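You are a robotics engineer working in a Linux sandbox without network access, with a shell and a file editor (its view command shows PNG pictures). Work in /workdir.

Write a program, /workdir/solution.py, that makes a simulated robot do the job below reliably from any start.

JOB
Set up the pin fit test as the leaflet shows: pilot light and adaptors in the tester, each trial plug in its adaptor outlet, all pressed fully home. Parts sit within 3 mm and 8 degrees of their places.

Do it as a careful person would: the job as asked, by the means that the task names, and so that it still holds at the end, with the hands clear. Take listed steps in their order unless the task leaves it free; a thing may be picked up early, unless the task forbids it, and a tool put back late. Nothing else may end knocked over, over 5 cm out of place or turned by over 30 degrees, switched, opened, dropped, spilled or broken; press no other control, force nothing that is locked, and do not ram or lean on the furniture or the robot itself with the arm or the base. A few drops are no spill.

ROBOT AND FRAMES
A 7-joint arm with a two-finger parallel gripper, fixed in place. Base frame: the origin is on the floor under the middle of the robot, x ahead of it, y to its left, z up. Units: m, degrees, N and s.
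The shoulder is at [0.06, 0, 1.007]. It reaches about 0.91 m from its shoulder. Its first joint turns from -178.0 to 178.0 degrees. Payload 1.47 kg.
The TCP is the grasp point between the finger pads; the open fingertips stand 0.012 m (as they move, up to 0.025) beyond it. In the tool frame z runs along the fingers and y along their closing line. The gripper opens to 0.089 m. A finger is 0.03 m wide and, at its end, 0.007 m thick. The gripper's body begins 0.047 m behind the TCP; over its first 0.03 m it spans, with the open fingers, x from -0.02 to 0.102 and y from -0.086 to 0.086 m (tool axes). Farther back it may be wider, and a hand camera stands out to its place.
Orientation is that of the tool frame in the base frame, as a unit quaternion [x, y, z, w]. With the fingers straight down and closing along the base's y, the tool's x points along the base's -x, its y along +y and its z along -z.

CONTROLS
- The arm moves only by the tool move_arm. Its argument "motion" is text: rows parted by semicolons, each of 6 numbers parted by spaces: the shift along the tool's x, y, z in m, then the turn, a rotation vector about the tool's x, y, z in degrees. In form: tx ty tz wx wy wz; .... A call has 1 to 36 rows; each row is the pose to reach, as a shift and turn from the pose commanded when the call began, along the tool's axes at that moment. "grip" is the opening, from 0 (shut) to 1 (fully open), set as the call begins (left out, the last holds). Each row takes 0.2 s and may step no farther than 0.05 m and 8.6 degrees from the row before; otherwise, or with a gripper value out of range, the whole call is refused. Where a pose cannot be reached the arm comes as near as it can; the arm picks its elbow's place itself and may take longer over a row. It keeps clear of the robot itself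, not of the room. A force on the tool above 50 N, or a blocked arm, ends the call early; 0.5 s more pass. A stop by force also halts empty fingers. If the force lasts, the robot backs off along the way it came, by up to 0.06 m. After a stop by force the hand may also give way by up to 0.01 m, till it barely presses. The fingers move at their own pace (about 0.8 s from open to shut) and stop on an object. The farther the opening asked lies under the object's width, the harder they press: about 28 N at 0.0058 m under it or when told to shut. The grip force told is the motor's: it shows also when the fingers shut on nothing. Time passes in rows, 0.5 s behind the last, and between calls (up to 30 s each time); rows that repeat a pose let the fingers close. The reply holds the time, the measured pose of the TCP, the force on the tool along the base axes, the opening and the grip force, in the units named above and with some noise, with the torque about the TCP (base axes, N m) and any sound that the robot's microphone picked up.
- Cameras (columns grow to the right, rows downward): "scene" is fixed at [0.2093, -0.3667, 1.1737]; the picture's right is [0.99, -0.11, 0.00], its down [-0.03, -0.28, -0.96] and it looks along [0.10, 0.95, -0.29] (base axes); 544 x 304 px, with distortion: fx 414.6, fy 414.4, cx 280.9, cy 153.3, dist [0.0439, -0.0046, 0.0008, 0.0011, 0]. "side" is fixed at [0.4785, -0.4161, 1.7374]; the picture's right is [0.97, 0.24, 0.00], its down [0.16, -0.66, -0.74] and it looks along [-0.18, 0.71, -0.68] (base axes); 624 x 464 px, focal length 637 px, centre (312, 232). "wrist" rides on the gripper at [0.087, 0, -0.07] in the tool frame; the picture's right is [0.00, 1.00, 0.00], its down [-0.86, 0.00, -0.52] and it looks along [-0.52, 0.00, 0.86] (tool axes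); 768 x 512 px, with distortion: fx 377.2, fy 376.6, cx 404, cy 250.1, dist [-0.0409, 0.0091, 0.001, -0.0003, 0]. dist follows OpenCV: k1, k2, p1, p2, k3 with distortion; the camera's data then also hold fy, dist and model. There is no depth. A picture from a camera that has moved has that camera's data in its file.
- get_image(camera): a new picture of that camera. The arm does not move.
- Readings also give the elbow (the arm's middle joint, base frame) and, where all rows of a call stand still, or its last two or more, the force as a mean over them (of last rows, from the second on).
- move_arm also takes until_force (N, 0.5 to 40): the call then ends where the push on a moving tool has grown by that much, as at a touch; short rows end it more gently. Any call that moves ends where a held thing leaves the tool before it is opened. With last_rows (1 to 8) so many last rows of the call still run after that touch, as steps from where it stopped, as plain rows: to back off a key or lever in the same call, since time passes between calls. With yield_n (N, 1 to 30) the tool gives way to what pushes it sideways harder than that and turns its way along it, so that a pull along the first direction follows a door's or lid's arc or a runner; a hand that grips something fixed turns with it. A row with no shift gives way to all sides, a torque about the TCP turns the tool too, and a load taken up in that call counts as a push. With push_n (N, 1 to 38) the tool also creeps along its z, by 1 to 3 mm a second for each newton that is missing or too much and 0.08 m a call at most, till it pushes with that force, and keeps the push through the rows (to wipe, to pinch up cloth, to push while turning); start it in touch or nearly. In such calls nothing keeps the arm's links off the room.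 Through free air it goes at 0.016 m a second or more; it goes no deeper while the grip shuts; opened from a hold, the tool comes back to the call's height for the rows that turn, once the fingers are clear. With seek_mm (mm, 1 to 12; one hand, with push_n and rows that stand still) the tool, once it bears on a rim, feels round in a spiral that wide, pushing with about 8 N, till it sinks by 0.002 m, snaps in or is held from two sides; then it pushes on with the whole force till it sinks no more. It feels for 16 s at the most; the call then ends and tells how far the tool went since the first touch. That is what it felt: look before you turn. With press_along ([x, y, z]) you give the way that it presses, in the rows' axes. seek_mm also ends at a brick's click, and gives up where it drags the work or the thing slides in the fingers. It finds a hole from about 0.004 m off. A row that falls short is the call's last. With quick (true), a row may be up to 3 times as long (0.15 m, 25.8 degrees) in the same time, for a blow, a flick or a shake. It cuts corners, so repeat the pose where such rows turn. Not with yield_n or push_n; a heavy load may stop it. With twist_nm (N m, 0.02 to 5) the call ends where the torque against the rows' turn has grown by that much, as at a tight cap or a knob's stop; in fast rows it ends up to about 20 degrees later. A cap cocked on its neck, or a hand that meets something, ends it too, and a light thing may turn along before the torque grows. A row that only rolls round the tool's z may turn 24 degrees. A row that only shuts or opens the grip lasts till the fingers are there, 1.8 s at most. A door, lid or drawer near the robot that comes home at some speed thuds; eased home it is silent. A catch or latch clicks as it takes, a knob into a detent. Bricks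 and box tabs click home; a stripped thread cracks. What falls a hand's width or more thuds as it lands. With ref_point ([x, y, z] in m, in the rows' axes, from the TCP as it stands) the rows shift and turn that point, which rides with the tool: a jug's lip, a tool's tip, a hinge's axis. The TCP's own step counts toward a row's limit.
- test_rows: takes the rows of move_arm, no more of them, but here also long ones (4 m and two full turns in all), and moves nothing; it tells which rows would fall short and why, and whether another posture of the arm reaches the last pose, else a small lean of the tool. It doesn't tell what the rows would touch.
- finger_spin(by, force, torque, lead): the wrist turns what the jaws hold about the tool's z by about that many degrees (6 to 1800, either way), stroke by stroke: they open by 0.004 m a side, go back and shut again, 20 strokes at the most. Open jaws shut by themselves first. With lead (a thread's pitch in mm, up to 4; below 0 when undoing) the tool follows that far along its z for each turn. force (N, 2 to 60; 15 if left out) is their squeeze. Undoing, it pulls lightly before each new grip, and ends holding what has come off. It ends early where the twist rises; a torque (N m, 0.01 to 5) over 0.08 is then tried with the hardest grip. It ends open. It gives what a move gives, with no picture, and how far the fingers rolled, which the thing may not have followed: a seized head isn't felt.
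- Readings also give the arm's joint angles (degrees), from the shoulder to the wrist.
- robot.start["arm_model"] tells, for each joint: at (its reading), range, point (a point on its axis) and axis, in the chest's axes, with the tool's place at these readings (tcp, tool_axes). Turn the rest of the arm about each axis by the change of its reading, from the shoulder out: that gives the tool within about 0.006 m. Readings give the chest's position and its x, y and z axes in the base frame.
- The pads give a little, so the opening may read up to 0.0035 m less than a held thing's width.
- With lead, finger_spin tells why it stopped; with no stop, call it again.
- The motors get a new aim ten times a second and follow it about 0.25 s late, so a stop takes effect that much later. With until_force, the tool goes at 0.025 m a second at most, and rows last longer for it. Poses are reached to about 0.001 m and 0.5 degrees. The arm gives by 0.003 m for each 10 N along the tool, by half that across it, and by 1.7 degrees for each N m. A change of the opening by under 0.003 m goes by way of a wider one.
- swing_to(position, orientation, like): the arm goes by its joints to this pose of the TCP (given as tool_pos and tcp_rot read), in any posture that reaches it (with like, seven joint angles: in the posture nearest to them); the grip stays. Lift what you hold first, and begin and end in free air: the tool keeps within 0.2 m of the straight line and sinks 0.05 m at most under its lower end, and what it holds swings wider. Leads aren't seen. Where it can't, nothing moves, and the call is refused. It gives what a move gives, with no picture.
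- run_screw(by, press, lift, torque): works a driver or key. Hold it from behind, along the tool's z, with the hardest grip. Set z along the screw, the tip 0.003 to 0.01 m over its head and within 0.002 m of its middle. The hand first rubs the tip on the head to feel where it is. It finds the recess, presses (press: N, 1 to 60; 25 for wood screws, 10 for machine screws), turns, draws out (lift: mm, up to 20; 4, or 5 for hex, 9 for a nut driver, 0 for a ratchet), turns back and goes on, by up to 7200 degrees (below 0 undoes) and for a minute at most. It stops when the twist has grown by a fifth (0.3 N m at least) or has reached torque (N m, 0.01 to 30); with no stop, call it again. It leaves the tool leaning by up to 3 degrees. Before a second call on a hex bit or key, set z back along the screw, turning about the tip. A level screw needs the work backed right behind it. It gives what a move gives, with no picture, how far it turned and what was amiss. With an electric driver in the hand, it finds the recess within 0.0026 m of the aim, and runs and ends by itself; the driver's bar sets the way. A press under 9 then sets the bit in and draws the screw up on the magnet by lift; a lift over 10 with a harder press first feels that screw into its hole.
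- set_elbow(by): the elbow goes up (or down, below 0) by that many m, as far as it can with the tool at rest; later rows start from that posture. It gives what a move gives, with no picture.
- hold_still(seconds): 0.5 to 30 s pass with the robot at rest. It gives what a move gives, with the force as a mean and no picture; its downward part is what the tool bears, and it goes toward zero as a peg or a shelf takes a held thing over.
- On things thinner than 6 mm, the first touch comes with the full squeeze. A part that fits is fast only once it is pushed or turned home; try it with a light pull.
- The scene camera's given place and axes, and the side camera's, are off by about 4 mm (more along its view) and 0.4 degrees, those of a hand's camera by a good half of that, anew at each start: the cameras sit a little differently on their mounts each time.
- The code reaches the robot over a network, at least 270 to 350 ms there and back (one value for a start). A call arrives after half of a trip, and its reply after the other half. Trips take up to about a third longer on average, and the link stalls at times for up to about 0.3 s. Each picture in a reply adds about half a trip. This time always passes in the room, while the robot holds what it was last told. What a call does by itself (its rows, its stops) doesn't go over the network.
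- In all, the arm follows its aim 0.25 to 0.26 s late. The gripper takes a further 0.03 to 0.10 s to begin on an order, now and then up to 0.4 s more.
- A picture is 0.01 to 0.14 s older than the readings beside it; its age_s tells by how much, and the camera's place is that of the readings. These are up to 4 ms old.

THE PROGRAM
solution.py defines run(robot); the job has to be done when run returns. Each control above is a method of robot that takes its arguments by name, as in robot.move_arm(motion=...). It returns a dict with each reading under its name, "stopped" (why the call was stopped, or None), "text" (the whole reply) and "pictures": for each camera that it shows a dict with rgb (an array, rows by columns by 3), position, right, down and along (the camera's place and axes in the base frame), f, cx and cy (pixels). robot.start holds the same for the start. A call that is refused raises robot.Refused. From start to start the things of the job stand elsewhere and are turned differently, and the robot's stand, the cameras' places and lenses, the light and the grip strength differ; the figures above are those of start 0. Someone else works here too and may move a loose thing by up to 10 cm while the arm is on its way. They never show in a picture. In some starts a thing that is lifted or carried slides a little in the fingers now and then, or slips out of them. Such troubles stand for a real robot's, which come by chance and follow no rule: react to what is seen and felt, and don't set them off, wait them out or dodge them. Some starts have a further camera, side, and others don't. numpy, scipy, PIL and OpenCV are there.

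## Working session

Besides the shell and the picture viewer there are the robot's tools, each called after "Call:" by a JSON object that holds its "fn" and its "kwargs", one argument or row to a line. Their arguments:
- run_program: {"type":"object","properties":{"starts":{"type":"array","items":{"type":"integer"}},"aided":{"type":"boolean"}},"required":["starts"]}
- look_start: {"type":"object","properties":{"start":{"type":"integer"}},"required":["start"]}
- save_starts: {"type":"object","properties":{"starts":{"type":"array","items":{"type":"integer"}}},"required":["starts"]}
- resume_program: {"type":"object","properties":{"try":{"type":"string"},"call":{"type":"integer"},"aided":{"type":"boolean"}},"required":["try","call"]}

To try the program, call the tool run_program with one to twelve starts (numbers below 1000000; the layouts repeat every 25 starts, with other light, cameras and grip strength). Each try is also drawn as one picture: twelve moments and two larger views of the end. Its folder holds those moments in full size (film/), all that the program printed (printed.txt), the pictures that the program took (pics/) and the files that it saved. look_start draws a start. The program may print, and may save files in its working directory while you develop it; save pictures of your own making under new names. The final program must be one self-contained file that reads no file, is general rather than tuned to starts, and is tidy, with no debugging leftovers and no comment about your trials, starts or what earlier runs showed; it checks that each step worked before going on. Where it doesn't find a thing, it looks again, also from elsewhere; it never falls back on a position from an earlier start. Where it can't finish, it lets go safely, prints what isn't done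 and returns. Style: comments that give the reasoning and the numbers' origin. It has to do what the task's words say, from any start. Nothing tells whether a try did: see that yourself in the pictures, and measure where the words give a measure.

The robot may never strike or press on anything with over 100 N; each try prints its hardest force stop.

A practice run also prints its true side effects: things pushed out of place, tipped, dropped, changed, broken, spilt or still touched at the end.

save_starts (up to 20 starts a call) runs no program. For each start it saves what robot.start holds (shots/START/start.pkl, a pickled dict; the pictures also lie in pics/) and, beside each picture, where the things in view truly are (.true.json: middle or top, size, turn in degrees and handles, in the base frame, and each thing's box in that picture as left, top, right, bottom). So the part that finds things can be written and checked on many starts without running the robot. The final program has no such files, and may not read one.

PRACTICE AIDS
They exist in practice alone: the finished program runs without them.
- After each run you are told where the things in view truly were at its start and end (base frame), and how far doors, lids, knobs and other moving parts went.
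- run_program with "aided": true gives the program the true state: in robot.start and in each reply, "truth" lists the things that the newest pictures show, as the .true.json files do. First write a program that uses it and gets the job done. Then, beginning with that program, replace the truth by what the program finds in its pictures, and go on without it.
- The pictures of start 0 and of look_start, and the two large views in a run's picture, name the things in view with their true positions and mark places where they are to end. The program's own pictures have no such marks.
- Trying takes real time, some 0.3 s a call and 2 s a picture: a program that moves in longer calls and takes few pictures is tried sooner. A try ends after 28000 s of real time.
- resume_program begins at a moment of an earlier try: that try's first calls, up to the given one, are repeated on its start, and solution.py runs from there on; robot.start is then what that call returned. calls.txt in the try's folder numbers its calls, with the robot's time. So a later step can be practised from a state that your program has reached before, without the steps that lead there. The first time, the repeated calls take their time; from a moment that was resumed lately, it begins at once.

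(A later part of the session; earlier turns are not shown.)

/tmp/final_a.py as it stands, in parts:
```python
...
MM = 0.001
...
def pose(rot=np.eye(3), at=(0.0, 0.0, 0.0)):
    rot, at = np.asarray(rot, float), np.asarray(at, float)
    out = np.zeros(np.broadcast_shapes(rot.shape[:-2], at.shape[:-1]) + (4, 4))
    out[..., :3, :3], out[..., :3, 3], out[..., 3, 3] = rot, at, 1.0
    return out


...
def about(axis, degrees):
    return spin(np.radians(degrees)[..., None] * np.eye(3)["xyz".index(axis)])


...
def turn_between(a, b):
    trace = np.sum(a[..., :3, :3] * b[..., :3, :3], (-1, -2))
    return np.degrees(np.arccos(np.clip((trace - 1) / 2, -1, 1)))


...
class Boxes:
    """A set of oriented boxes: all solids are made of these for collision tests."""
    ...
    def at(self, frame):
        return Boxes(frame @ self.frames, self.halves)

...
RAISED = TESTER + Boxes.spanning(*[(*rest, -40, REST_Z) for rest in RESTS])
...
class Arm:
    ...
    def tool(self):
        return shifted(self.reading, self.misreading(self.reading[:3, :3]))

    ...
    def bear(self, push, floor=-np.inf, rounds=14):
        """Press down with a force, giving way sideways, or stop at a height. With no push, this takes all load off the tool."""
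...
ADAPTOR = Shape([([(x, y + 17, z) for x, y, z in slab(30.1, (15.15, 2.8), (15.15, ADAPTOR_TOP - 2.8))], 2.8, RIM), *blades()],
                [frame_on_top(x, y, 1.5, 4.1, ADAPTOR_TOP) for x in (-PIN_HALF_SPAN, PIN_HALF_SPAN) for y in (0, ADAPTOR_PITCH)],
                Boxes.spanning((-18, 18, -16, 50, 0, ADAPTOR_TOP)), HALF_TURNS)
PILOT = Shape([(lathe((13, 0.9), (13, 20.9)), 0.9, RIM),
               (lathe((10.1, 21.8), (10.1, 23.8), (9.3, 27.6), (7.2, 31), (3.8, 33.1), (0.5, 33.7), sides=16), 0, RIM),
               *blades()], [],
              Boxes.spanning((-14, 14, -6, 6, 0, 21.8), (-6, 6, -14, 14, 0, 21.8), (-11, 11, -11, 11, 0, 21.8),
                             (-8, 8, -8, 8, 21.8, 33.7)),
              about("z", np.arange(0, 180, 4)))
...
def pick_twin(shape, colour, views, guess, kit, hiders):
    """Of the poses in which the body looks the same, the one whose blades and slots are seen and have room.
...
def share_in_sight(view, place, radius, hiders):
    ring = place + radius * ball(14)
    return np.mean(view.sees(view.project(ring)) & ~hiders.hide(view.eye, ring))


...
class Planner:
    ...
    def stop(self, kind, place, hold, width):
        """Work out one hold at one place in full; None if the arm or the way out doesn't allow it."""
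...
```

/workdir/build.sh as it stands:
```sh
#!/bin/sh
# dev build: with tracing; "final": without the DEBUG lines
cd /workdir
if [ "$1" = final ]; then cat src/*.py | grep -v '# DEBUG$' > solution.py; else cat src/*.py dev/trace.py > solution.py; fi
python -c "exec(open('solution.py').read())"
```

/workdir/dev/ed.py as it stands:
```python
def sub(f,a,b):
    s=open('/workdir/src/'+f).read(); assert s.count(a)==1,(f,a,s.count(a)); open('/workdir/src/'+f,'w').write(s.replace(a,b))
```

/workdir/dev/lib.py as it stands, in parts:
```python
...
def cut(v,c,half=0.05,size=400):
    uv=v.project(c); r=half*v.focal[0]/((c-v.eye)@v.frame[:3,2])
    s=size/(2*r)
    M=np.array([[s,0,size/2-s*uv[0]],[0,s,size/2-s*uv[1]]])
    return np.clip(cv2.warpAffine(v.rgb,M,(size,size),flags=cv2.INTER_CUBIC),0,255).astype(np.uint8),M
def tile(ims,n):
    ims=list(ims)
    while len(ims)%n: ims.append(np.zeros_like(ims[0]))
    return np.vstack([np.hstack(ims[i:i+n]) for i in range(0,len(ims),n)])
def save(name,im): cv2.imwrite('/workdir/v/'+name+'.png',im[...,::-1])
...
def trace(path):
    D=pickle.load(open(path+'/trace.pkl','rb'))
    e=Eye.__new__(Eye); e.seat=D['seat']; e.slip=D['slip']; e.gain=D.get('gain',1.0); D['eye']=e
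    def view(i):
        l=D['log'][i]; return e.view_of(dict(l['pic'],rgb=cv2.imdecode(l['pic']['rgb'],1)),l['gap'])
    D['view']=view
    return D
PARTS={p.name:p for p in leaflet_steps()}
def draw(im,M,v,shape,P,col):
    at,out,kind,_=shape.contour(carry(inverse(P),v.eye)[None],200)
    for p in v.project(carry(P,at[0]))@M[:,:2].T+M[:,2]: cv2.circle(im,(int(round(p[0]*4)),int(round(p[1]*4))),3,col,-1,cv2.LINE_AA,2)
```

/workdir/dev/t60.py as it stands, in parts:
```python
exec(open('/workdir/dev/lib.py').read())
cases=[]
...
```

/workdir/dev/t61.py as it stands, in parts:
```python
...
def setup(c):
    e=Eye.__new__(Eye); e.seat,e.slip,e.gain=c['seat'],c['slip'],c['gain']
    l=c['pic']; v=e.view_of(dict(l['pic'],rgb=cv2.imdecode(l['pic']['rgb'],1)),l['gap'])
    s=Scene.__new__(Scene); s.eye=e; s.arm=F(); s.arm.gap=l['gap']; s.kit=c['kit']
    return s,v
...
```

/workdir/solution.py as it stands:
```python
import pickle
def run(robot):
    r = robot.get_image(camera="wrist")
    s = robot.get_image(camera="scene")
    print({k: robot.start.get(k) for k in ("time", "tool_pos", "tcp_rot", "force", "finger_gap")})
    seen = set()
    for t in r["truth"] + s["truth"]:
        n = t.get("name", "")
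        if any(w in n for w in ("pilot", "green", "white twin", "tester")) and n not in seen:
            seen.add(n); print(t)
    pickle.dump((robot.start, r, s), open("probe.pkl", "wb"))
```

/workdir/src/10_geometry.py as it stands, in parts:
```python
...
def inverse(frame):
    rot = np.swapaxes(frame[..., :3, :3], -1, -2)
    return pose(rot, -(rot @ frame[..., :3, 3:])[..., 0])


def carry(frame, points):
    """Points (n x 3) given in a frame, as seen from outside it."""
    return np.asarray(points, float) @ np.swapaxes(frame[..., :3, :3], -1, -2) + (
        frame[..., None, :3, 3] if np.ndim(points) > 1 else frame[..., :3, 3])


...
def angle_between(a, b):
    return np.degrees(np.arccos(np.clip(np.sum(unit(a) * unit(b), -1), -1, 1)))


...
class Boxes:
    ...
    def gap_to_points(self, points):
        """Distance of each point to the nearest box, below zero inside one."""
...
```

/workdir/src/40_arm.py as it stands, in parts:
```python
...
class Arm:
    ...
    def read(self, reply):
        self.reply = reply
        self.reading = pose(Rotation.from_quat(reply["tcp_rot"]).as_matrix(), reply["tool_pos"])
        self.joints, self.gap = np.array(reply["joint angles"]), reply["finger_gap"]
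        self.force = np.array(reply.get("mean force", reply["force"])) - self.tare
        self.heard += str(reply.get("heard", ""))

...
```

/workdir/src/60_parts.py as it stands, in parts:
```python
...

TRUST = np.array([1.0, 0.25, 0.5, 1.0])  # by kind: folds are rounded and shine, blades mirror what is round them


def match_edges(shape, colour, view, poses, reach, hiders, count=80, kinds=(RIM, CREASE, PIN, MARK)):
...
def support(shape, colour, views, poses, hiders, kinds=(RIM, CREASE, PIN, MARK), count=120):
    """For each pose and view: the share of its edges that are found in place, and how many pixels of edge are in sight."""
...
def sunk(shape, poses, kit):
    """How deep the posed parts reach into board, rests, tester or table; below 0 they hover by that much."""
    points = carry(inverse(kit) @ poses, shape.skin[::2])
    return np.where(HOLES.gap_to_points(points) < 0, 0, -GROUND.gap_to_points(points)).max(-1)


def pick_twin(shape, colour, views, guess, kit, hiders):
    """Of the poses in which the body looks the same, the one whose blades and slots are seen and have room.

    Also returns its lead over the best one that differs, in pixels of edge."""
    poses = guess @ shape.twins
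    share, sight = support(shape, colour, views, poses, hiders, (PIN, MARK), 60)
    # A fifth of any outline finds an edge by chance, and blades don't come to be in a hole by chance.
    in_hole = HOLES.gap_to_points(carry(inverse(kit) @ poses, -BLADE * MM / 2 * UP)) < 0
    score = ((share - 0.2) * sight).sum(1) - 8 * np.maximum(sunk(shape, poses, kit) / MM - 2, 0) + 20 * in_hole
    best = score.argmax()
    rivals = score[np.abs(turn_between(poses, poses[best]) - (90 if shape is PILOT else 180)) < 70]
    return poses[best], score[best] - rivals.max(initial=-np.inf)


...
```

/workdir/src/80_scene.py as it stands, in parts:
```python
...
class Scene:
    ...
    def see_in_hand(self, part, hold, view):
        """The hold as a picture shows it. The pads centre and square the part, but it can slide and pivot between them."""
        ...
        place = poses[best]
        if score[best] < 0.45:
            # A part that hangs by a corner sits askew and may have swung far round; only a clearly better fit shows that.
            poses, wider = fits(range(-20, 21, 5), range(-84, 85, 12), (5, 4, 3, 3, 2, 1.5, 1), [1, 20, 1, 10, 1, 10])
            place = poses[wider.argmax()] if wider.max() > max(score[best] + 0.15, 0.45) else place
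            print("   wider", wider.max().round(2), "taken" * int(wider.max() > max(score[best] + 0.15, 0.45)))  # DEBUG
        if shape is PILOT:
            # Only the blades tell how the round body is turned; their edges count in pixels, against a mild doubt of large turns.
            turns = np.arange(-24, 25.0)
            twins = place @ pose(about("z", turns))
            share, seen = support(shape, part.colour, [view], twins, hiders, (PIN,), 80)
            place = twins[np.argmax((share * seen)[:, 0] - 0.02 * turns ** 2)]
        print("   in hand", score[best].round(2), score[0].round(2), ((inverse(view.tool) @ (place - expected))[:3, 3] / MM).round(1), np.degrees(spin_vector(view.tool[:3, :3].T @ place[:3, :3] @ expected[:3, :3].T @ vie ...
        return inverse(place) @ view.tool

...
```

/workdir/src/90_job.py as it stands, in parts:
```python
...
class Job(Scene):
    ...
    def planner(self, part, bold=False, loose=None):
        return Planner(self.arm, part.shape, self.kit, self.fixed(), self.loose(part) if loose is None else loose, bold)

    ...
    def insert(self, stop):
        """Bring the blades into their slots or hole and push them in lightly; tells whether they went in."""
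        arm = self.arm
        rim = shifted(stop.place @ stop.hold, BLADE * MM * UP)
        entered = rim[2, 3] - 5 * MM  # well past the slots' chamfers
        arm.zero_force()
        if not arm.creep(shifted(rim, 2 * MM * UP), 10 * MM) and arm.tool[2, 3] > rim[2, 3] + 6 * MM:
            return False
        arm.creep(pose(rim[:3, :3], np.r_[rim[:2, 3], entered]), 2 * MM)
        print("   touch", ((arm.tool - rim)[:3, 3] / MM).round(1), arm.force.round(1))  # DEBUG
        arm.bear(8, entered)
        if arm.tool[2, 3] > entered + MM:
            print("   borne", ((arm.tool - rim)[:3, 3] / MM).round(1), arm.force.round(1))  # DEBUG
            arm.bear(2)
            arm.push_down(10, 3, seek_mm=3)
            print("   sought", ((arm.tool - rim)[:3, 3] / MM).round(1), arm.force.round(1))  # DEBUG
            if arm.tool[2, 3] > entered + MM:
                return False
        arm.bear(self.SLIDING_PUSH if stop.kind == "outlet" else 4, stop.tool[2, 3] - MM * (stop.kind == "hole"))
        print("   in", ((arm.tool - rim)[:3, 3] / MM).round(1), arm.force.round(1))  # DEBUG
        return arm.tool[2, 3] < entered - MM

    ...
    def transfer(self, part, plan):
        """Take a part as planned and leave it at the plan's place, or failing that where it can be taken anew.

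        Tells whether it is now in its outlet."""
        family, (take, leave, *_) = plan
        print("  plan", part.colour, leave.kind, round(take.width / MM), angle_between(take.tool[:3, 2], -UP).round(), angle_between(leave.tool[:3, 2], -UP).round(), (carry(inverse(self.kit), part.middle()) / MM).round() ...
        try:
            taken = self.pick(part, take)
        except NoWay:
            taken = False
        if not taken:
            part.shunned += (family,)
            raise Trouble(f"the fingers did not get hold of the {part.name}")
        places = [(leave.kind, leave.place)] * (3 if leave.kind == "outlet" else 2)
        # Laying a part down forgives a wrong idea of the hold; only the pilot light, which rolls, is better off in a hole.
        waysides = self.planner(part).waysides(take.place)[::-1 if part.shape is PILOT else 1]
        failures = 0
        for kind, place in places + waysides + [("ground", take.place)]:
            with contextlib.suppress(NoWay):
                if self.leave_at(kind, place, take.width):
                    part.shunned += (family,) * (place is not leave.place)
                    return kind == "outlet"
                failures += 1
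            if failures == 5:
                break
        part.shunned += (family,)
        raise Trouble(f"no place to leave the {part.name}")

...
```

Call:
{"fn": "resume_program", "kwargs": {
  "try": "020_start2018",
  "call": 187,
  "aided": true
}}

```text
start 2018: the program ran to its end; ended at 314 s after 2 calls; force stops 0; side effects: adaptor white is still touched; picture: runs/025_start2018/film.png
truly, at the start (base frame, m): orange pilot light middle [0.273, 0.5, 0.786], turned 84.0 degrees; white twin adaptor middle [0.153, 0.644, 0.77], turned -127.0 degrees; black twin adaptor middle [0.534, 0.349, 0.786], turned -49.0 degrees; blue trial plug middle [0.258, 0.594, 0.77], turned 48.0 degrees; green trial plug middle [0.586, 0.308, 0.77], turned -67.0 degrees; yellow trial plug middle [0.295, 0.442, 0.77], turned -16.0 degrees; red trial plug middle [0.347, 0.358, 0.766], turned 138.0 degrees
truly, at the end (base frame, m): orange pilot light middle [0.411, 0.497, 0.807], turned -46.0 degrees; white twin adaptor middle [0.377, 0.556, 0.868], turned 135.0 degrees; black twin adaptor middle [0.534, 0.35, 0.786], turned -48.0 degrees; blue trial plug middle [0.258, 0.594, 0.77], turned 48.0 degrees; green trial plug middle [0.586, 0.308, 0.77], turned -67.0 degrees; yellow trial plug middle [0.295, 0.442, 0.77], turned -16.0 degrees; red trial plug middle [0.347, 0.357, 0.766], turned 138.0 degrees; pin fit tester middle [0.423, 0.508, 0.78], turned -45.0 degrees; pin fit test work board middle [0.389, 0.474, 0.765], turned -45.0 degrees; pin fit test leaflet middle [0.561, 0.587, 0.883], turned -45.0 degrees; blue fuse pack middle [0.128, 0.751, 0.759], turned -45.0 degrees; yellow clip pack middle [0.178, 0.801, 0.759], turned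 -45.0 degrees; pink plug pack middle [0.079, 0.701, 0.759], turned -45.0 degrees; socket box middle [0.56, 0.855, 0.769], turned -16.0 degrees; white sample box inner wall middle [0.075, 0.804, 0.751], turned to 0.0 degrees (shut 90.0, open 0.0); white sample box wall top middle [0.058, 0.822, 0.751], turned to -0.0 degrees (shut 90.0, open 0.0)
truly, parts that move: white sample box inner wall turns from 90 (shut) to 0 (open) degrees: 0 at the start, 0 to 0 on the way, 0 at the end; white sample box wall top turns from 90 (shut) to 0 (open) degrees: -0 at the start, -0 to -0 on the way, -0 at the end; white sample box left front ear turns from 90 (shut) to 0 (open) degrees: -0 at the start, -0 to -0 on the way, -0 at the end; white sample box front wall turns from 90 (shut) to 0 (open) degrees: -0 at the start, -0 to -0 on the way, -0 at the end; white sample box right front ear turns from 90 (shut) to 0 (open) degrees: -0 at the start, -0 to -0 on the way, -0 at the end; white sample box left side turns from 90 (shut) to 0 (open) degrees: -0 at the start, -0 to -0 on the way, -0 at the end
{'time': 312.7, 'tool_pos': [0.3642, 0.5429, 0.9033], 'tcp_rot': [0.915, 0.381, 0.122, -0.05], 'force': [-0.8, 1.0, -1.1], 'finger_gap': 0.036}
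{'name': 'orange pilot light', 'centre': [0.411, 0.497, 0.807], 'size': [0.028, 0.028, 0.049], 'yaw': -46.0, 'tilt': 1, 'foot_top_z': [0.782, 0.832]}
{'name': 'white twin adaptor', 'centre': [0.377, 0.556, 0.868], 'size': [0.036, 0.066, 0.042], 'yaw': 135.0, 'tilt': 1, 'foot_top_z': [0.847, 0.89]}
{'name': 'green trial plug', 'centre': [0.586, 0.308, 0.77], 'size': [0.028, 0.016, 0.058], 'yaw': -67.0, 'tilt': 87, 'foot_top_z': [0.758, 0.781]}
{'name': 'pin fit tester', 'centre': [0.423, 0.508, 0.78], 'size': [0.2, 0.096, 0.036], 'yaw': -45.0, 'tilt': 0, 'foot_top_z': [0.762, 0.798]}
```

Call:
{"fn": "resume_program", "kwargs": {
  "try": "020_start2014",
  "call": 89,
  "aided": true
}}

```text
start 2014: the program ran to its end; ended at 164 s after 2 calls; force stops 0; side effects: pilot light is still touched; picture: runs/026_start2014/film.png
truly, at the start (base frame, m): orange pilot light middle [0.38, 0.447, 0.786], turned -179.0 degrees; white twin adaptor middle [0.268, 0.686, 0.766], turned -25.0 degrees; black twin adaptor middle [0.65, 0.326, 0.784], turned -11.0 degrees; blue trial plug middle [0.355, 0.491, 0.77], turned 141.0 degrees; green trial plug middle [0.489, 0.406, 0.77], turned 46.0 degrees; yellow trial plug middle [0.599, 0.431, 0.77], turned -71.0 degrees; red trial plug middle [0.261, 0.513, 0.765], turned -135.0 degrees; pin fit test work board middle [0.459, 0.474, 0.765], turned -45.0 degrees; pin fit tester middle [0.493, 0.508, 0.78], turned -45.0 degrees; pin fit test leaflet middle [0.648, 0.571, 0.883], turned -45.0 degrees
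truly, at the end (base frame, m): orange pilot light middle [0.482, 0.496, 0.82], turned 141.0 degrees; white twin adaptor middle [0.268, 0.686, 0.766], turned -25.0 degrees; black twin adaptor middle [0.651, 0.326, 0.784], turned -11.0 degrees; blue trial plug middle [0.355, 0.491, 0.77], turned 141.0 degrees; green trial plug middle [0.489, 0.406, 0.77], turned 46.0 degrees; yellow trial plug middle [0.599, 0.431, 0.77], turned -71.0 degrees; red trial plug middle [0.261, 0.513, 0.765], turned -135.0 degrees; pin fit tester middle [0.493, 0.508, 0.78], turned -45.0 degrees; pin fit test work board middle [0.459, 0.474, 0.765], turned -45.0 degrees; pin fit test leaflet middle [0.648, 0.571, 0.883], turned -45.0 degrees; blue fuse pack middle [0.199, 0.751, 0.759], turned -45.0 degrees; yellow clip pack middle [0.249, 0.801, 0.759], turned -45.0 degrees; socket box middle [0.63, 0.855, 0.769], turned -17.0 degrees; pink plug pack middle [0.15, 0.702, 0.759], turned -45.0 degrees
truly, parts that move: white sample box inner wall turns from 90 (shut) to 0 (open) degrees: 0 at the start, 0 to 0 on the way, 0 at the end; white sample box wall top turns from 90 (shut) to 0 (open) degrees: -0 at the start, -0 to -0 on the way, -0 at the end; white sample box left front ear turns from 90 (shut) to 0 (open) degrees: -0 at the start, -0 to -0 on the way, -0 at the end; white sample box front wall turns from 90 (shut) to 0 (open) degrees: -0 at the start, -0 to -0 on the way, -0 at the end; white sample box right front ear turns from 90 (shut) to 0 (open) degrees: -0 at the start, -0 to -0 on the way, -0 at the end; white sample box left side turns from 90 (shut) to 0 (open) degrees: -0 at the start, -0 to -0 on the way, -0 at the end
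{'time': 163.1, 'tool_pos': [0.4807, 0.4974, 0.8431], 'tcp_rot': [0.37, 0.893, -0.098, 0.239], 'force': [0.2, -1.8, 4.4], 'finger_gap': 0.0281}
{'name': 'orange pilot light', 'centre': [0.482, 0.496, 0.82], 'size': [0.028, 0.028, 0.049], 'yaw': 141.0, 'tilt': 2, 'foot_top_z': [0.795, 0.845]}
{'name': 'white twin adaptor', 'centre': [0.268, 0.686, 0.766], 'size': [0.036, 0.066, 0.042], 'yaw': -25.0, 'tilt': 18, 'foot_top_z': [0.735, 0.796]}
{'name': 'green trial plug', 'centre': [0.489, 0.406, 0.77], 'size': [0.028, 0.016, 0.058], 'yaw': 46.0, 'tilt': 90, 'foot_top_z': [0.762, 0.778]}
{'name': 'pin fit tester', 'centre': [0.493, 0.508, 0.78], 'size': [0.2, 0.096, 0.036], 'yaw': -45.0, 'tilt': 0, 'foot_top_z': [0.762, 0.798]}
```

```bash
cd /workdir && cp /tmp/final_a.py solution.py; grep -A12 "== white" runs/021_start2018/notes.txt | cut -c1-150; echo; grep -h "twin lead" runs/01[89]*/notes.txt runs/021*/notes.txt | awk '{printf "%s ", $3}'; echo; grep -h "twin lead" runs/018_start43/notes.txt; python - <<'E'
L=[l.split() for l in open('/workdir/runs/020_start2018/calls.txt')]
print([(l[0],l[1]) for l in L[:420] if l[3]=='get_image'])
E
```

```text
== white adaptor 249.6
   twin lead 2.1
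   twin lead 4.8
   twin lead 4.4
   presence [('white', 0.72, 0.68), ('blue', 0.43, 0.5)]
  plan white outlet 36 11.0 15.0 [-286.  -97.  -20.]
   presence [('white', 0.81, 0.68)]
   pick at [-0.4 -0.   0.5] [-0.5  0.1 -0.9]
   gap 36.3 of 35.9 [ 0.2 -0.2  0.4]
   tester 98 [-0.2 -0.2  0.5] -0.1
   in hand 0.62 0.62 [-0.  -0.1  0.2] [ 0.   0.3 -0.1]
   touch [-0.3  0.1 -3.4] [ 1.  -0.6  2.5]
   in [ -0.3  -0.6 -10.6] [-0.2  0.1 11.3]

2.3 14.7 21.2 70.4 39.0 34.9 21.5 62.3 44.1 105.9 34.4 79.4 92.3 0.5 5.7 4.8 29.8 45.2 28.7 57.6 71.0 73.5 64.2 61.5 70.1 63.5 83.7 61.9 35.9 67.1 62.3 80.8 48.9 114.6 109.6 49.1 30.4 17.4 59.3 81.1 52.8 62.3 81.4 60.4 41.3 0.5 25.1 52.0 33.4 75.8 69.1 44.4 52.1 59.2 61.4 51.1 66.7 30.1 58.0 37.4 76.9 68.1 63.9 83.4 75.0 2.1 4.8 4.4 52.2 
   twin lead 0.5
   twin lead 5.7
   twin lead 4.8
   twin lead 29.8
   twin lead 45.2
[('5', '9.5'), ('8', '13.7'), ('11', '18.5'), ('14', '22.4'), ('17', '27.4'), ('20', '31.4'), ('23', '38.0'), ('26', '42.7'), ('29', '46.9'), ('32', '52.2'), ('35', '58.0'), ('38', '62.5'), ('41', '95.8'), ('47', '104.3'), ('51', '111.0'), ('56', '129.8'), ('83', '161.9'), ('144', '249.2'), ('148', '256.5'), ('152', '262.8'), ('156', '269.3'), ('160', '280.3'), ('188', '314.8'), ('220', '375.2'), ('254', '438.6'), ('288', '502.1'), ('324', '567.9'), ('357', '612.0'), ('361', '617.7'), ('365', '627.5'), ('368', '631.9'), ('372', '637.8'), ('375', '642.5'), ('378', '647.0'), ('381', '651.8'), ('385', '658.2'), ('389', '666.4'), ('420', '706.1')]
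```

```bash
cd /workdir && export OMP_NUM_THREADS=1 OPENBLAS_NUM_THREADS=1 && cat > dev/t62.py <<'E'
exec(open('/workdir/dev/lib.py').read())
ims=[]
for run in ('021_start2018','018_start43'):
    D=trace('/workdir/runs/'+run); L=D['log']; kit=D['kit']
    i=[i for i,l in enumerate(L) if l['tag']=='fit' and l['name']=='white adaptor'][-1]
    P=L[i]['place']; J=[j for j in range(i) if L[j]['tag']=='pic'][-4:]
    views=[D['view'](j) for j in J]
    poses=P@ADAPTOR.twins; hid=RAISED.at(kit)
    share,sight=support(ADAPTOR,'white',views,poses,hid,(PIN,MARK),60)
    print(run,(carry(inverse(kit)@P,ADAPTOR.middle)/MM).round(),'\n',((share-0.2)*sight).round(1),'\n',sight.round(),sunk(ADAPTOR,poses,kit)/MM)
    for Q in poses[:2]:
        tips=carry(inverse(kit)@Q,np.array([(x,y,-BLADE) for x in(-6.35,6.35) for y in (-2,2)])*MM)
        print((tips/MM).round().tolist(),(GROUND.gap_to_points(tips)/MM).round(1))
    for v in views:
        print('rise',90-angle_between(v.eye-P[:3,3],UP))
        im,M=cut(v,carry(P,ADAPTOR.middle),0.06,350); draw(im,M,v,ADAPTOR,P,(255,0,255)); ims.append(im)
save('a',tile(ims,4))
E
python dev/t62.py
```

```text
021_start2018 [-286.  -97.  -20.] 
 [[ 92.5 103.5  72.1 106.3]
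 [ 95.3 102.8  65.4 106.7]
 [-12.2 -10.6 -10.2  -5.4]
 [-10.5 -11.4  -9.1  -2.5]] 
 [[176. 177. 166. 195.]
 [176. 177. 164. 195.]
 [ 68.  67.  69.  59.]
 [ 75.  66.  57.  59.]] [-0.8299  1.5189 -1.88   -1.8854]
[[-308.0, -94.0, -47.0], [-304.0, -93.0, -48.0], [-306.0, -106.0, -47.0], [-302.0, -106.0, -47.0]] [1.1 0.8 1.1 0.8]
[[-269.0, -101.0, -50.0], [-272.0, -101.0, -50.0], [-270.0, -88.0, -50.0], [-274.0, -89.0, -50.0]] [-1.5 -1.2 -1.6 -1.3]
rise 47.326179425231395
rise 42.93958406670655
rise 28.50213612453043
rise 58.45278711670807
018_start43 [-286.  -97.  -20.] 
 [[103.6  86.3  68.2 121.6]
 [103.2  86.3  63.  122.5]
 [ -8.  -10.4  -9.1  -7.1]
 [-10.1 -10.2  -9.7  -5.4]] 
 [[176. 150. 165. 195.]
 [176. 150. 164. 195.]
 [ 68.  65.  60.  59.]
 [ 66.  74.  57.  59.]] [-0.572   1.8318 -1.5476 -1.5521]
[[-308.0, -93.0, -47.0], [-304.0, -93.0, -48.0], [-306.0, -106.0, -47.0], [-302.0, -105.0, -48.0]] [0.8 0.5 0.8 0.6]
[[-269.0, -101.0, -50.0], [-273.0, -101.0, -50.0], [-270.0, -88.0, -50.0], [-274.0, -89.0, -50.0]] [-1.8 -1.6 -1.9 -1.6]
rise 42.39612363975633
rise 48.754344238001266
rise 28.002352156263207
rise 57.91650394636809
```

View /workdir/v/a.png

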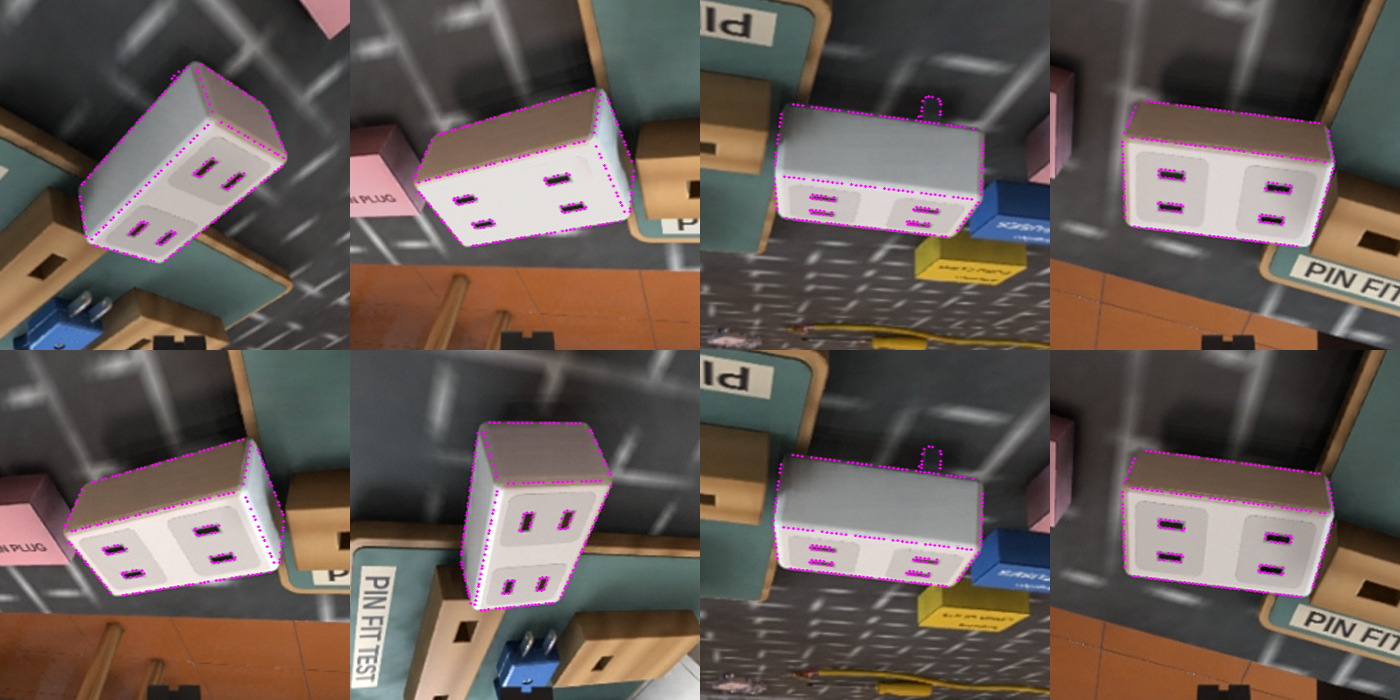

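```bash
cd /workdir && export OMP_NUM_THREADS=1 OPENBLAS_NUM_THREADS=1 && cp /tmp/final_a.py dev/final_a.py && python - <<'E'
exec(open('/workdir/dev/ed.py').read())
sub('80_scene.py','''            turns = np.arange(-24, 25.0)
''','''            turns = np.arange(-90, 90.0)
''')
sub('80_scene.py','''place = twins[np.argmax((share * seen)[:, 0] - 0.02 * turns ** 2)]''','''place = twins[np.argmax(((share - CHANCE) * seen)[:, 0] - np.minimum(0.02 * turns ** 2, 6))]''')
sub('60_parts.py','''TRUST = np.array([1.0, 0.25, 0.5, 1.0])  # by kind: folds are rounded and shine, blades mirror what is round them
''','''TRUST = np.array([1.0, 0.25, 0.5, 1.0])  # by kind: folds are rounded and shine, blades mirror what is round them
CHANCE = 0.2  # the share of any outline that finds an edge by chance
''')
sub('60_parts.py','''    # A fifth of any outline finds an edge by chance, and blades don't come to be in a hole by chance.
''','''    # Blades don't come to be in a hole by chance, nor reach into the ground by more than a fit's error of 0.5 mm.
''')
sub('60_parts.py','''((share - 0.2) * sight).sum(1) - 8 * np.maximum(sunk(shape, poses, kit) / MM - 2, 0) + 20 * in_hole''','''((share - CHANCE) * sight).sum(1) - 6 * np.maximum(sunk(shape, poses, kit) / MM - 0.5, 0) + 20 * in_hole''')
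sub('90_job.py','''        arm.bear(8, entered)
        if arm.tool''','''        if stop.kind == "hole":
            # A hole has 2 mm of play all round. Blades that bear on its rim are held amiss, and a push would only tilt the part.
            if arm.tool[2, 3] > entered + 2 * MM:
                return False
            arm.bear(4, stop.tool[2, 3] - MM)
            print("   in hole", ((arm.tool - rim)[:3, 3] / MM).round(1), arm.force.round(1))  # DEBUG
            return arm.tool[2, 3] < entered - 3 * MM
        arm.bear(8, entered)
        if arm.tool''')
sub('90_job.py','''        arm.bear(self.SLIDING_PUSH if stop.kind == "outlet" else 4, stop.tool[2, 3] - MM * (stop.kind == "hole"))
''','''        arm.bear(self.SLIDING_PUSH, stop.tool[2, 3])
''')
sub('90_job.py','''        waysides = self.planner(part).waysides(take.place)[::-1 if part.shape is PILOT else 1]
''','''        safest = "hole" if part.shape is PILOT else "ground"
        waysides = sorted(self.planner(part).waysides(take.place), key=lambda wayside: wayside[0] != safest)
''')
E
cat > dev/t63.py <<'E'
__name__='x'
exec(open('/workdir/dev/t61.py').read().replace("exec(open('/workdir/dev/lib.py').read())","__name__='__main__'; exec(open('/workdir/dev/lib.py').read()); __name__='x'"))
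for n,c in enumerate(cases):
    if 27<=n<=37 and n!=28 or n<7: continue
    ref=c['after'] if c['after'] is not None else c['before']; res=[]
    for err in (0,61,-45):
        s,v=setup(c)
        with contextlib.redirect_stdout(io.StringIO()):
            h=s.see_in_hand(PARTS['pilot light'],pose(about('z',err))@c['before'],v)
        d=h@inverse(ref); res.append(int(round((np.degrees(np.arctan2(d[1,0],d[0,0]))+90)%180-90)))
    print(n,res,end='; ')
E
time python dev/t63.py; grep -h -B1 "  in \[" runs/01[4-9]*/notes.txt | grep -c touch
```

```text
7 [-1, -1, -1]; 8 [0, 0, 0]; 9 [0, 2, 1]; 10 [0, -1, -1]; 11 [7, 7, 3]; 12 [0, -2, 0]; 13 [0, 60, -46]; 14 [0, 0, 0]; 15 [0, -1, -1]; 16 [-1, 0, 1]; 17 [0, -1, -2]; 18 [0, 0, -2]; 19 [0, 1, 1]; 20 [-1, 0, 0]; 21 [0, 0, 0]; 22 [0, 1, -1]; 23 [0, 0, -1]; 24 [0, -1, 0]; 25 [0, 64, -40]; 26 [4, 61, -47]; 28 [0, 0, -3]; 38 [0, 0, 0]; 39 [1, 0, 2]; 40 [0, 0, 0]; 41 [0, 1, 0]; 42 [4, 1, 1]; 43 [0, 0, 0]; 44 [0, 0, 0]; 45 [0, 0, -1]; 46 [0, 0, 0]; 47 [0, 0, 0]; 48 [0, -1, -1]; 49 [0, 0, 2]; 50 [0, 0, 0]; 51 [0, -1, -1]; 52 [0, -1, -1]; 53 [0, 0, -2]; 54 [0, 0, 0]; 55 [0, 0, 0]; 56 [0, 0, 0]; 57 [1, 1, 1]; 58 [0, 2, 1]; 59 [0, 0, 1]; 60 [-5, -9, -9]; 61 [-5, 2, -46]; 62 [0, 0, 1]; 63 [0, 1, 0]; 64 [1, 0, 1]; 65 [-1, -2, 0]; 66 [-1, -3, -1]; 67 [0, 0, 1]; 68 [0, 0, 0]; 69 [0, 2, -1]; 70 [0, 0, 0]; 71 [0, 0, 0]; 304
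real	1m9.336s
user	1m5.697s
sys	0m5.537s
```

```bash
cd /workdir && export OMP_NUM_THREADS=1 OPENBLAS_NUM_THREADS=1 && cat > dev/t64.py <<'E'
exec(open('/workdir/dev/lib.py').read())
for path in sorted(glob.glob('/workdir/runs/01[89]*/trace.pkl')+glob.glob('/workdir/runs/021*/trace.pkl')):
    run=os.path.dirname(path); D=trace(run); L=D['log']; kit=D['kit']; out=[]
    for name in ('white adaptor','black adaptor'):
        i=[i for i,l in enumerate(L) if l['tag']=='fit' and l['name']==name][-1]
        P=L[i]['place']; c=carry(P,ADAPTOR.middle)
        views=[D['view'](j) for j in [j for j in range(i) if L[j]['tag']=='pic'][-4:]]
        views=[v for v in views if share_in_sight(v,c,0.02,Boxes())>0.7 and np.linalg.norm(v.eye-c)<0.28]
        Q,lead=pick_twin(ADAPTOR,name.split()[0],views,P,kit,RAISED.at(kit))
        out.append((int(turn_between(P,Q)),round(float(lead))))
    print(run[-4:],out,end='; ')
E
python dev/t64.py; ./build.sh final; grep -c DEBUG solution.py; python dev/lint.py; diff dev/final_a.py solution.py; cp solution.py dev/final_b.py
```

```text
rt19 [(0, 22), (0, 62)]; rt20 [(0, 25), (0, 55)]; rt23 [(0, 42), (0, 83)]; rt43 [(0, 13), (0, 60)]; rt47 [(0, 49), (0, 63)]; rt51 [(0, 78), (0, 57)]; rt63 [(0, 54), (0, 62)]; rt79 [(0, 70), (0, 73)]; t910 [(0, 35), (0, 60)]; t917 [(0, 57), (0, 157)]; 1000 [(0, 52), (0, 32)]; 1002 [(0, 22), (0, 56)]; 1003 [(0, 98), (0, 56)]; 1005 [(0, 57), (0, 71)]; 1006 [(0, 54), (0, 41)]; 1007 [(0, 25), (0, 49)]; 1008 [(0, 73), (0, 63)]; 1009 [(0, 51), (0, 54)]; 1011 [(0, 51), (0, 60)]; 1012 [(0, 33), (0, 57)]; 2001 [(0, 74), (0, 61)]; 2014 [(0, 57), (0, 71)]; 2018 [(0, 10), (0, 44)]; 0
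unused def run
985a986
> CHANCE = 0.2  # the share of any outline that finds an edge by chance
1071c1072
<     # A fifth of any outline finds an edge by chance, and blades don't come to be in a hole by chance.
---
>     # Blades don't come to be in a hole by chance, nor reach into the ground by more than a fit's error of 0.5 mm.
1073c1074
<     score = ((share - 0.2) * sight).sum(1) - 8 * np.maximum(sunk(shape, poses, kit) / MM - 2, 0) + 20 * in_hole
---
>     score = ((share - CHANCE) * sight).sum(1) - 6 * np.maximum(sunk(shape, poses, kit) / MM - 0.5, 0) + 20 * in_hole
1765c1766
<             turns = np.arange(-24, 25.0)
---
>             turns = np.arange(-90, 90.0)
1768c1769
<             place = twins[np.argmax((share * seen)[:, 0] - 0.02 * turns ** 2)]
---
>             place = twins[np.argmax(((share - CHANCE) * seen)[:, 0] - np.minimum(0.02 * turns ** 2, 6))]
1874a1876,1881
>         if stop.kind == "hole":
>             # A hole has 2 mm of play all round. Blades that bear on its rim are held amiss, and a push would only tilt the part.
>             if arm.tool[2, 3] > entered + 2 * MM:
>                 return False
>             arm.bear(4, stop.tool[2, 3] - MM)
>             return arm.tool[2, 3] < entered - 3 * MM
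1881c1888
<         arm.bear(self.SLIDING_PUSH if stop.kind == "outlet" else 4, stop.tool[2, 3] - MM * (stop.kind == "hole"))
---
>         arm.bear(self.SLIDING_PUSH, stop.tool[2, 3])
1935c1942,1943
<         waysides = self.planner(part).waysides(take.place)[::-1 if part.shape is PILOT else 1]
---
>         safest = "hole" if part.shape is PILOT else "ground"
>         waysides = sorted(self.planner(part).waysides(take.place), key=lambda wayside: wayside[0] != safest)
```

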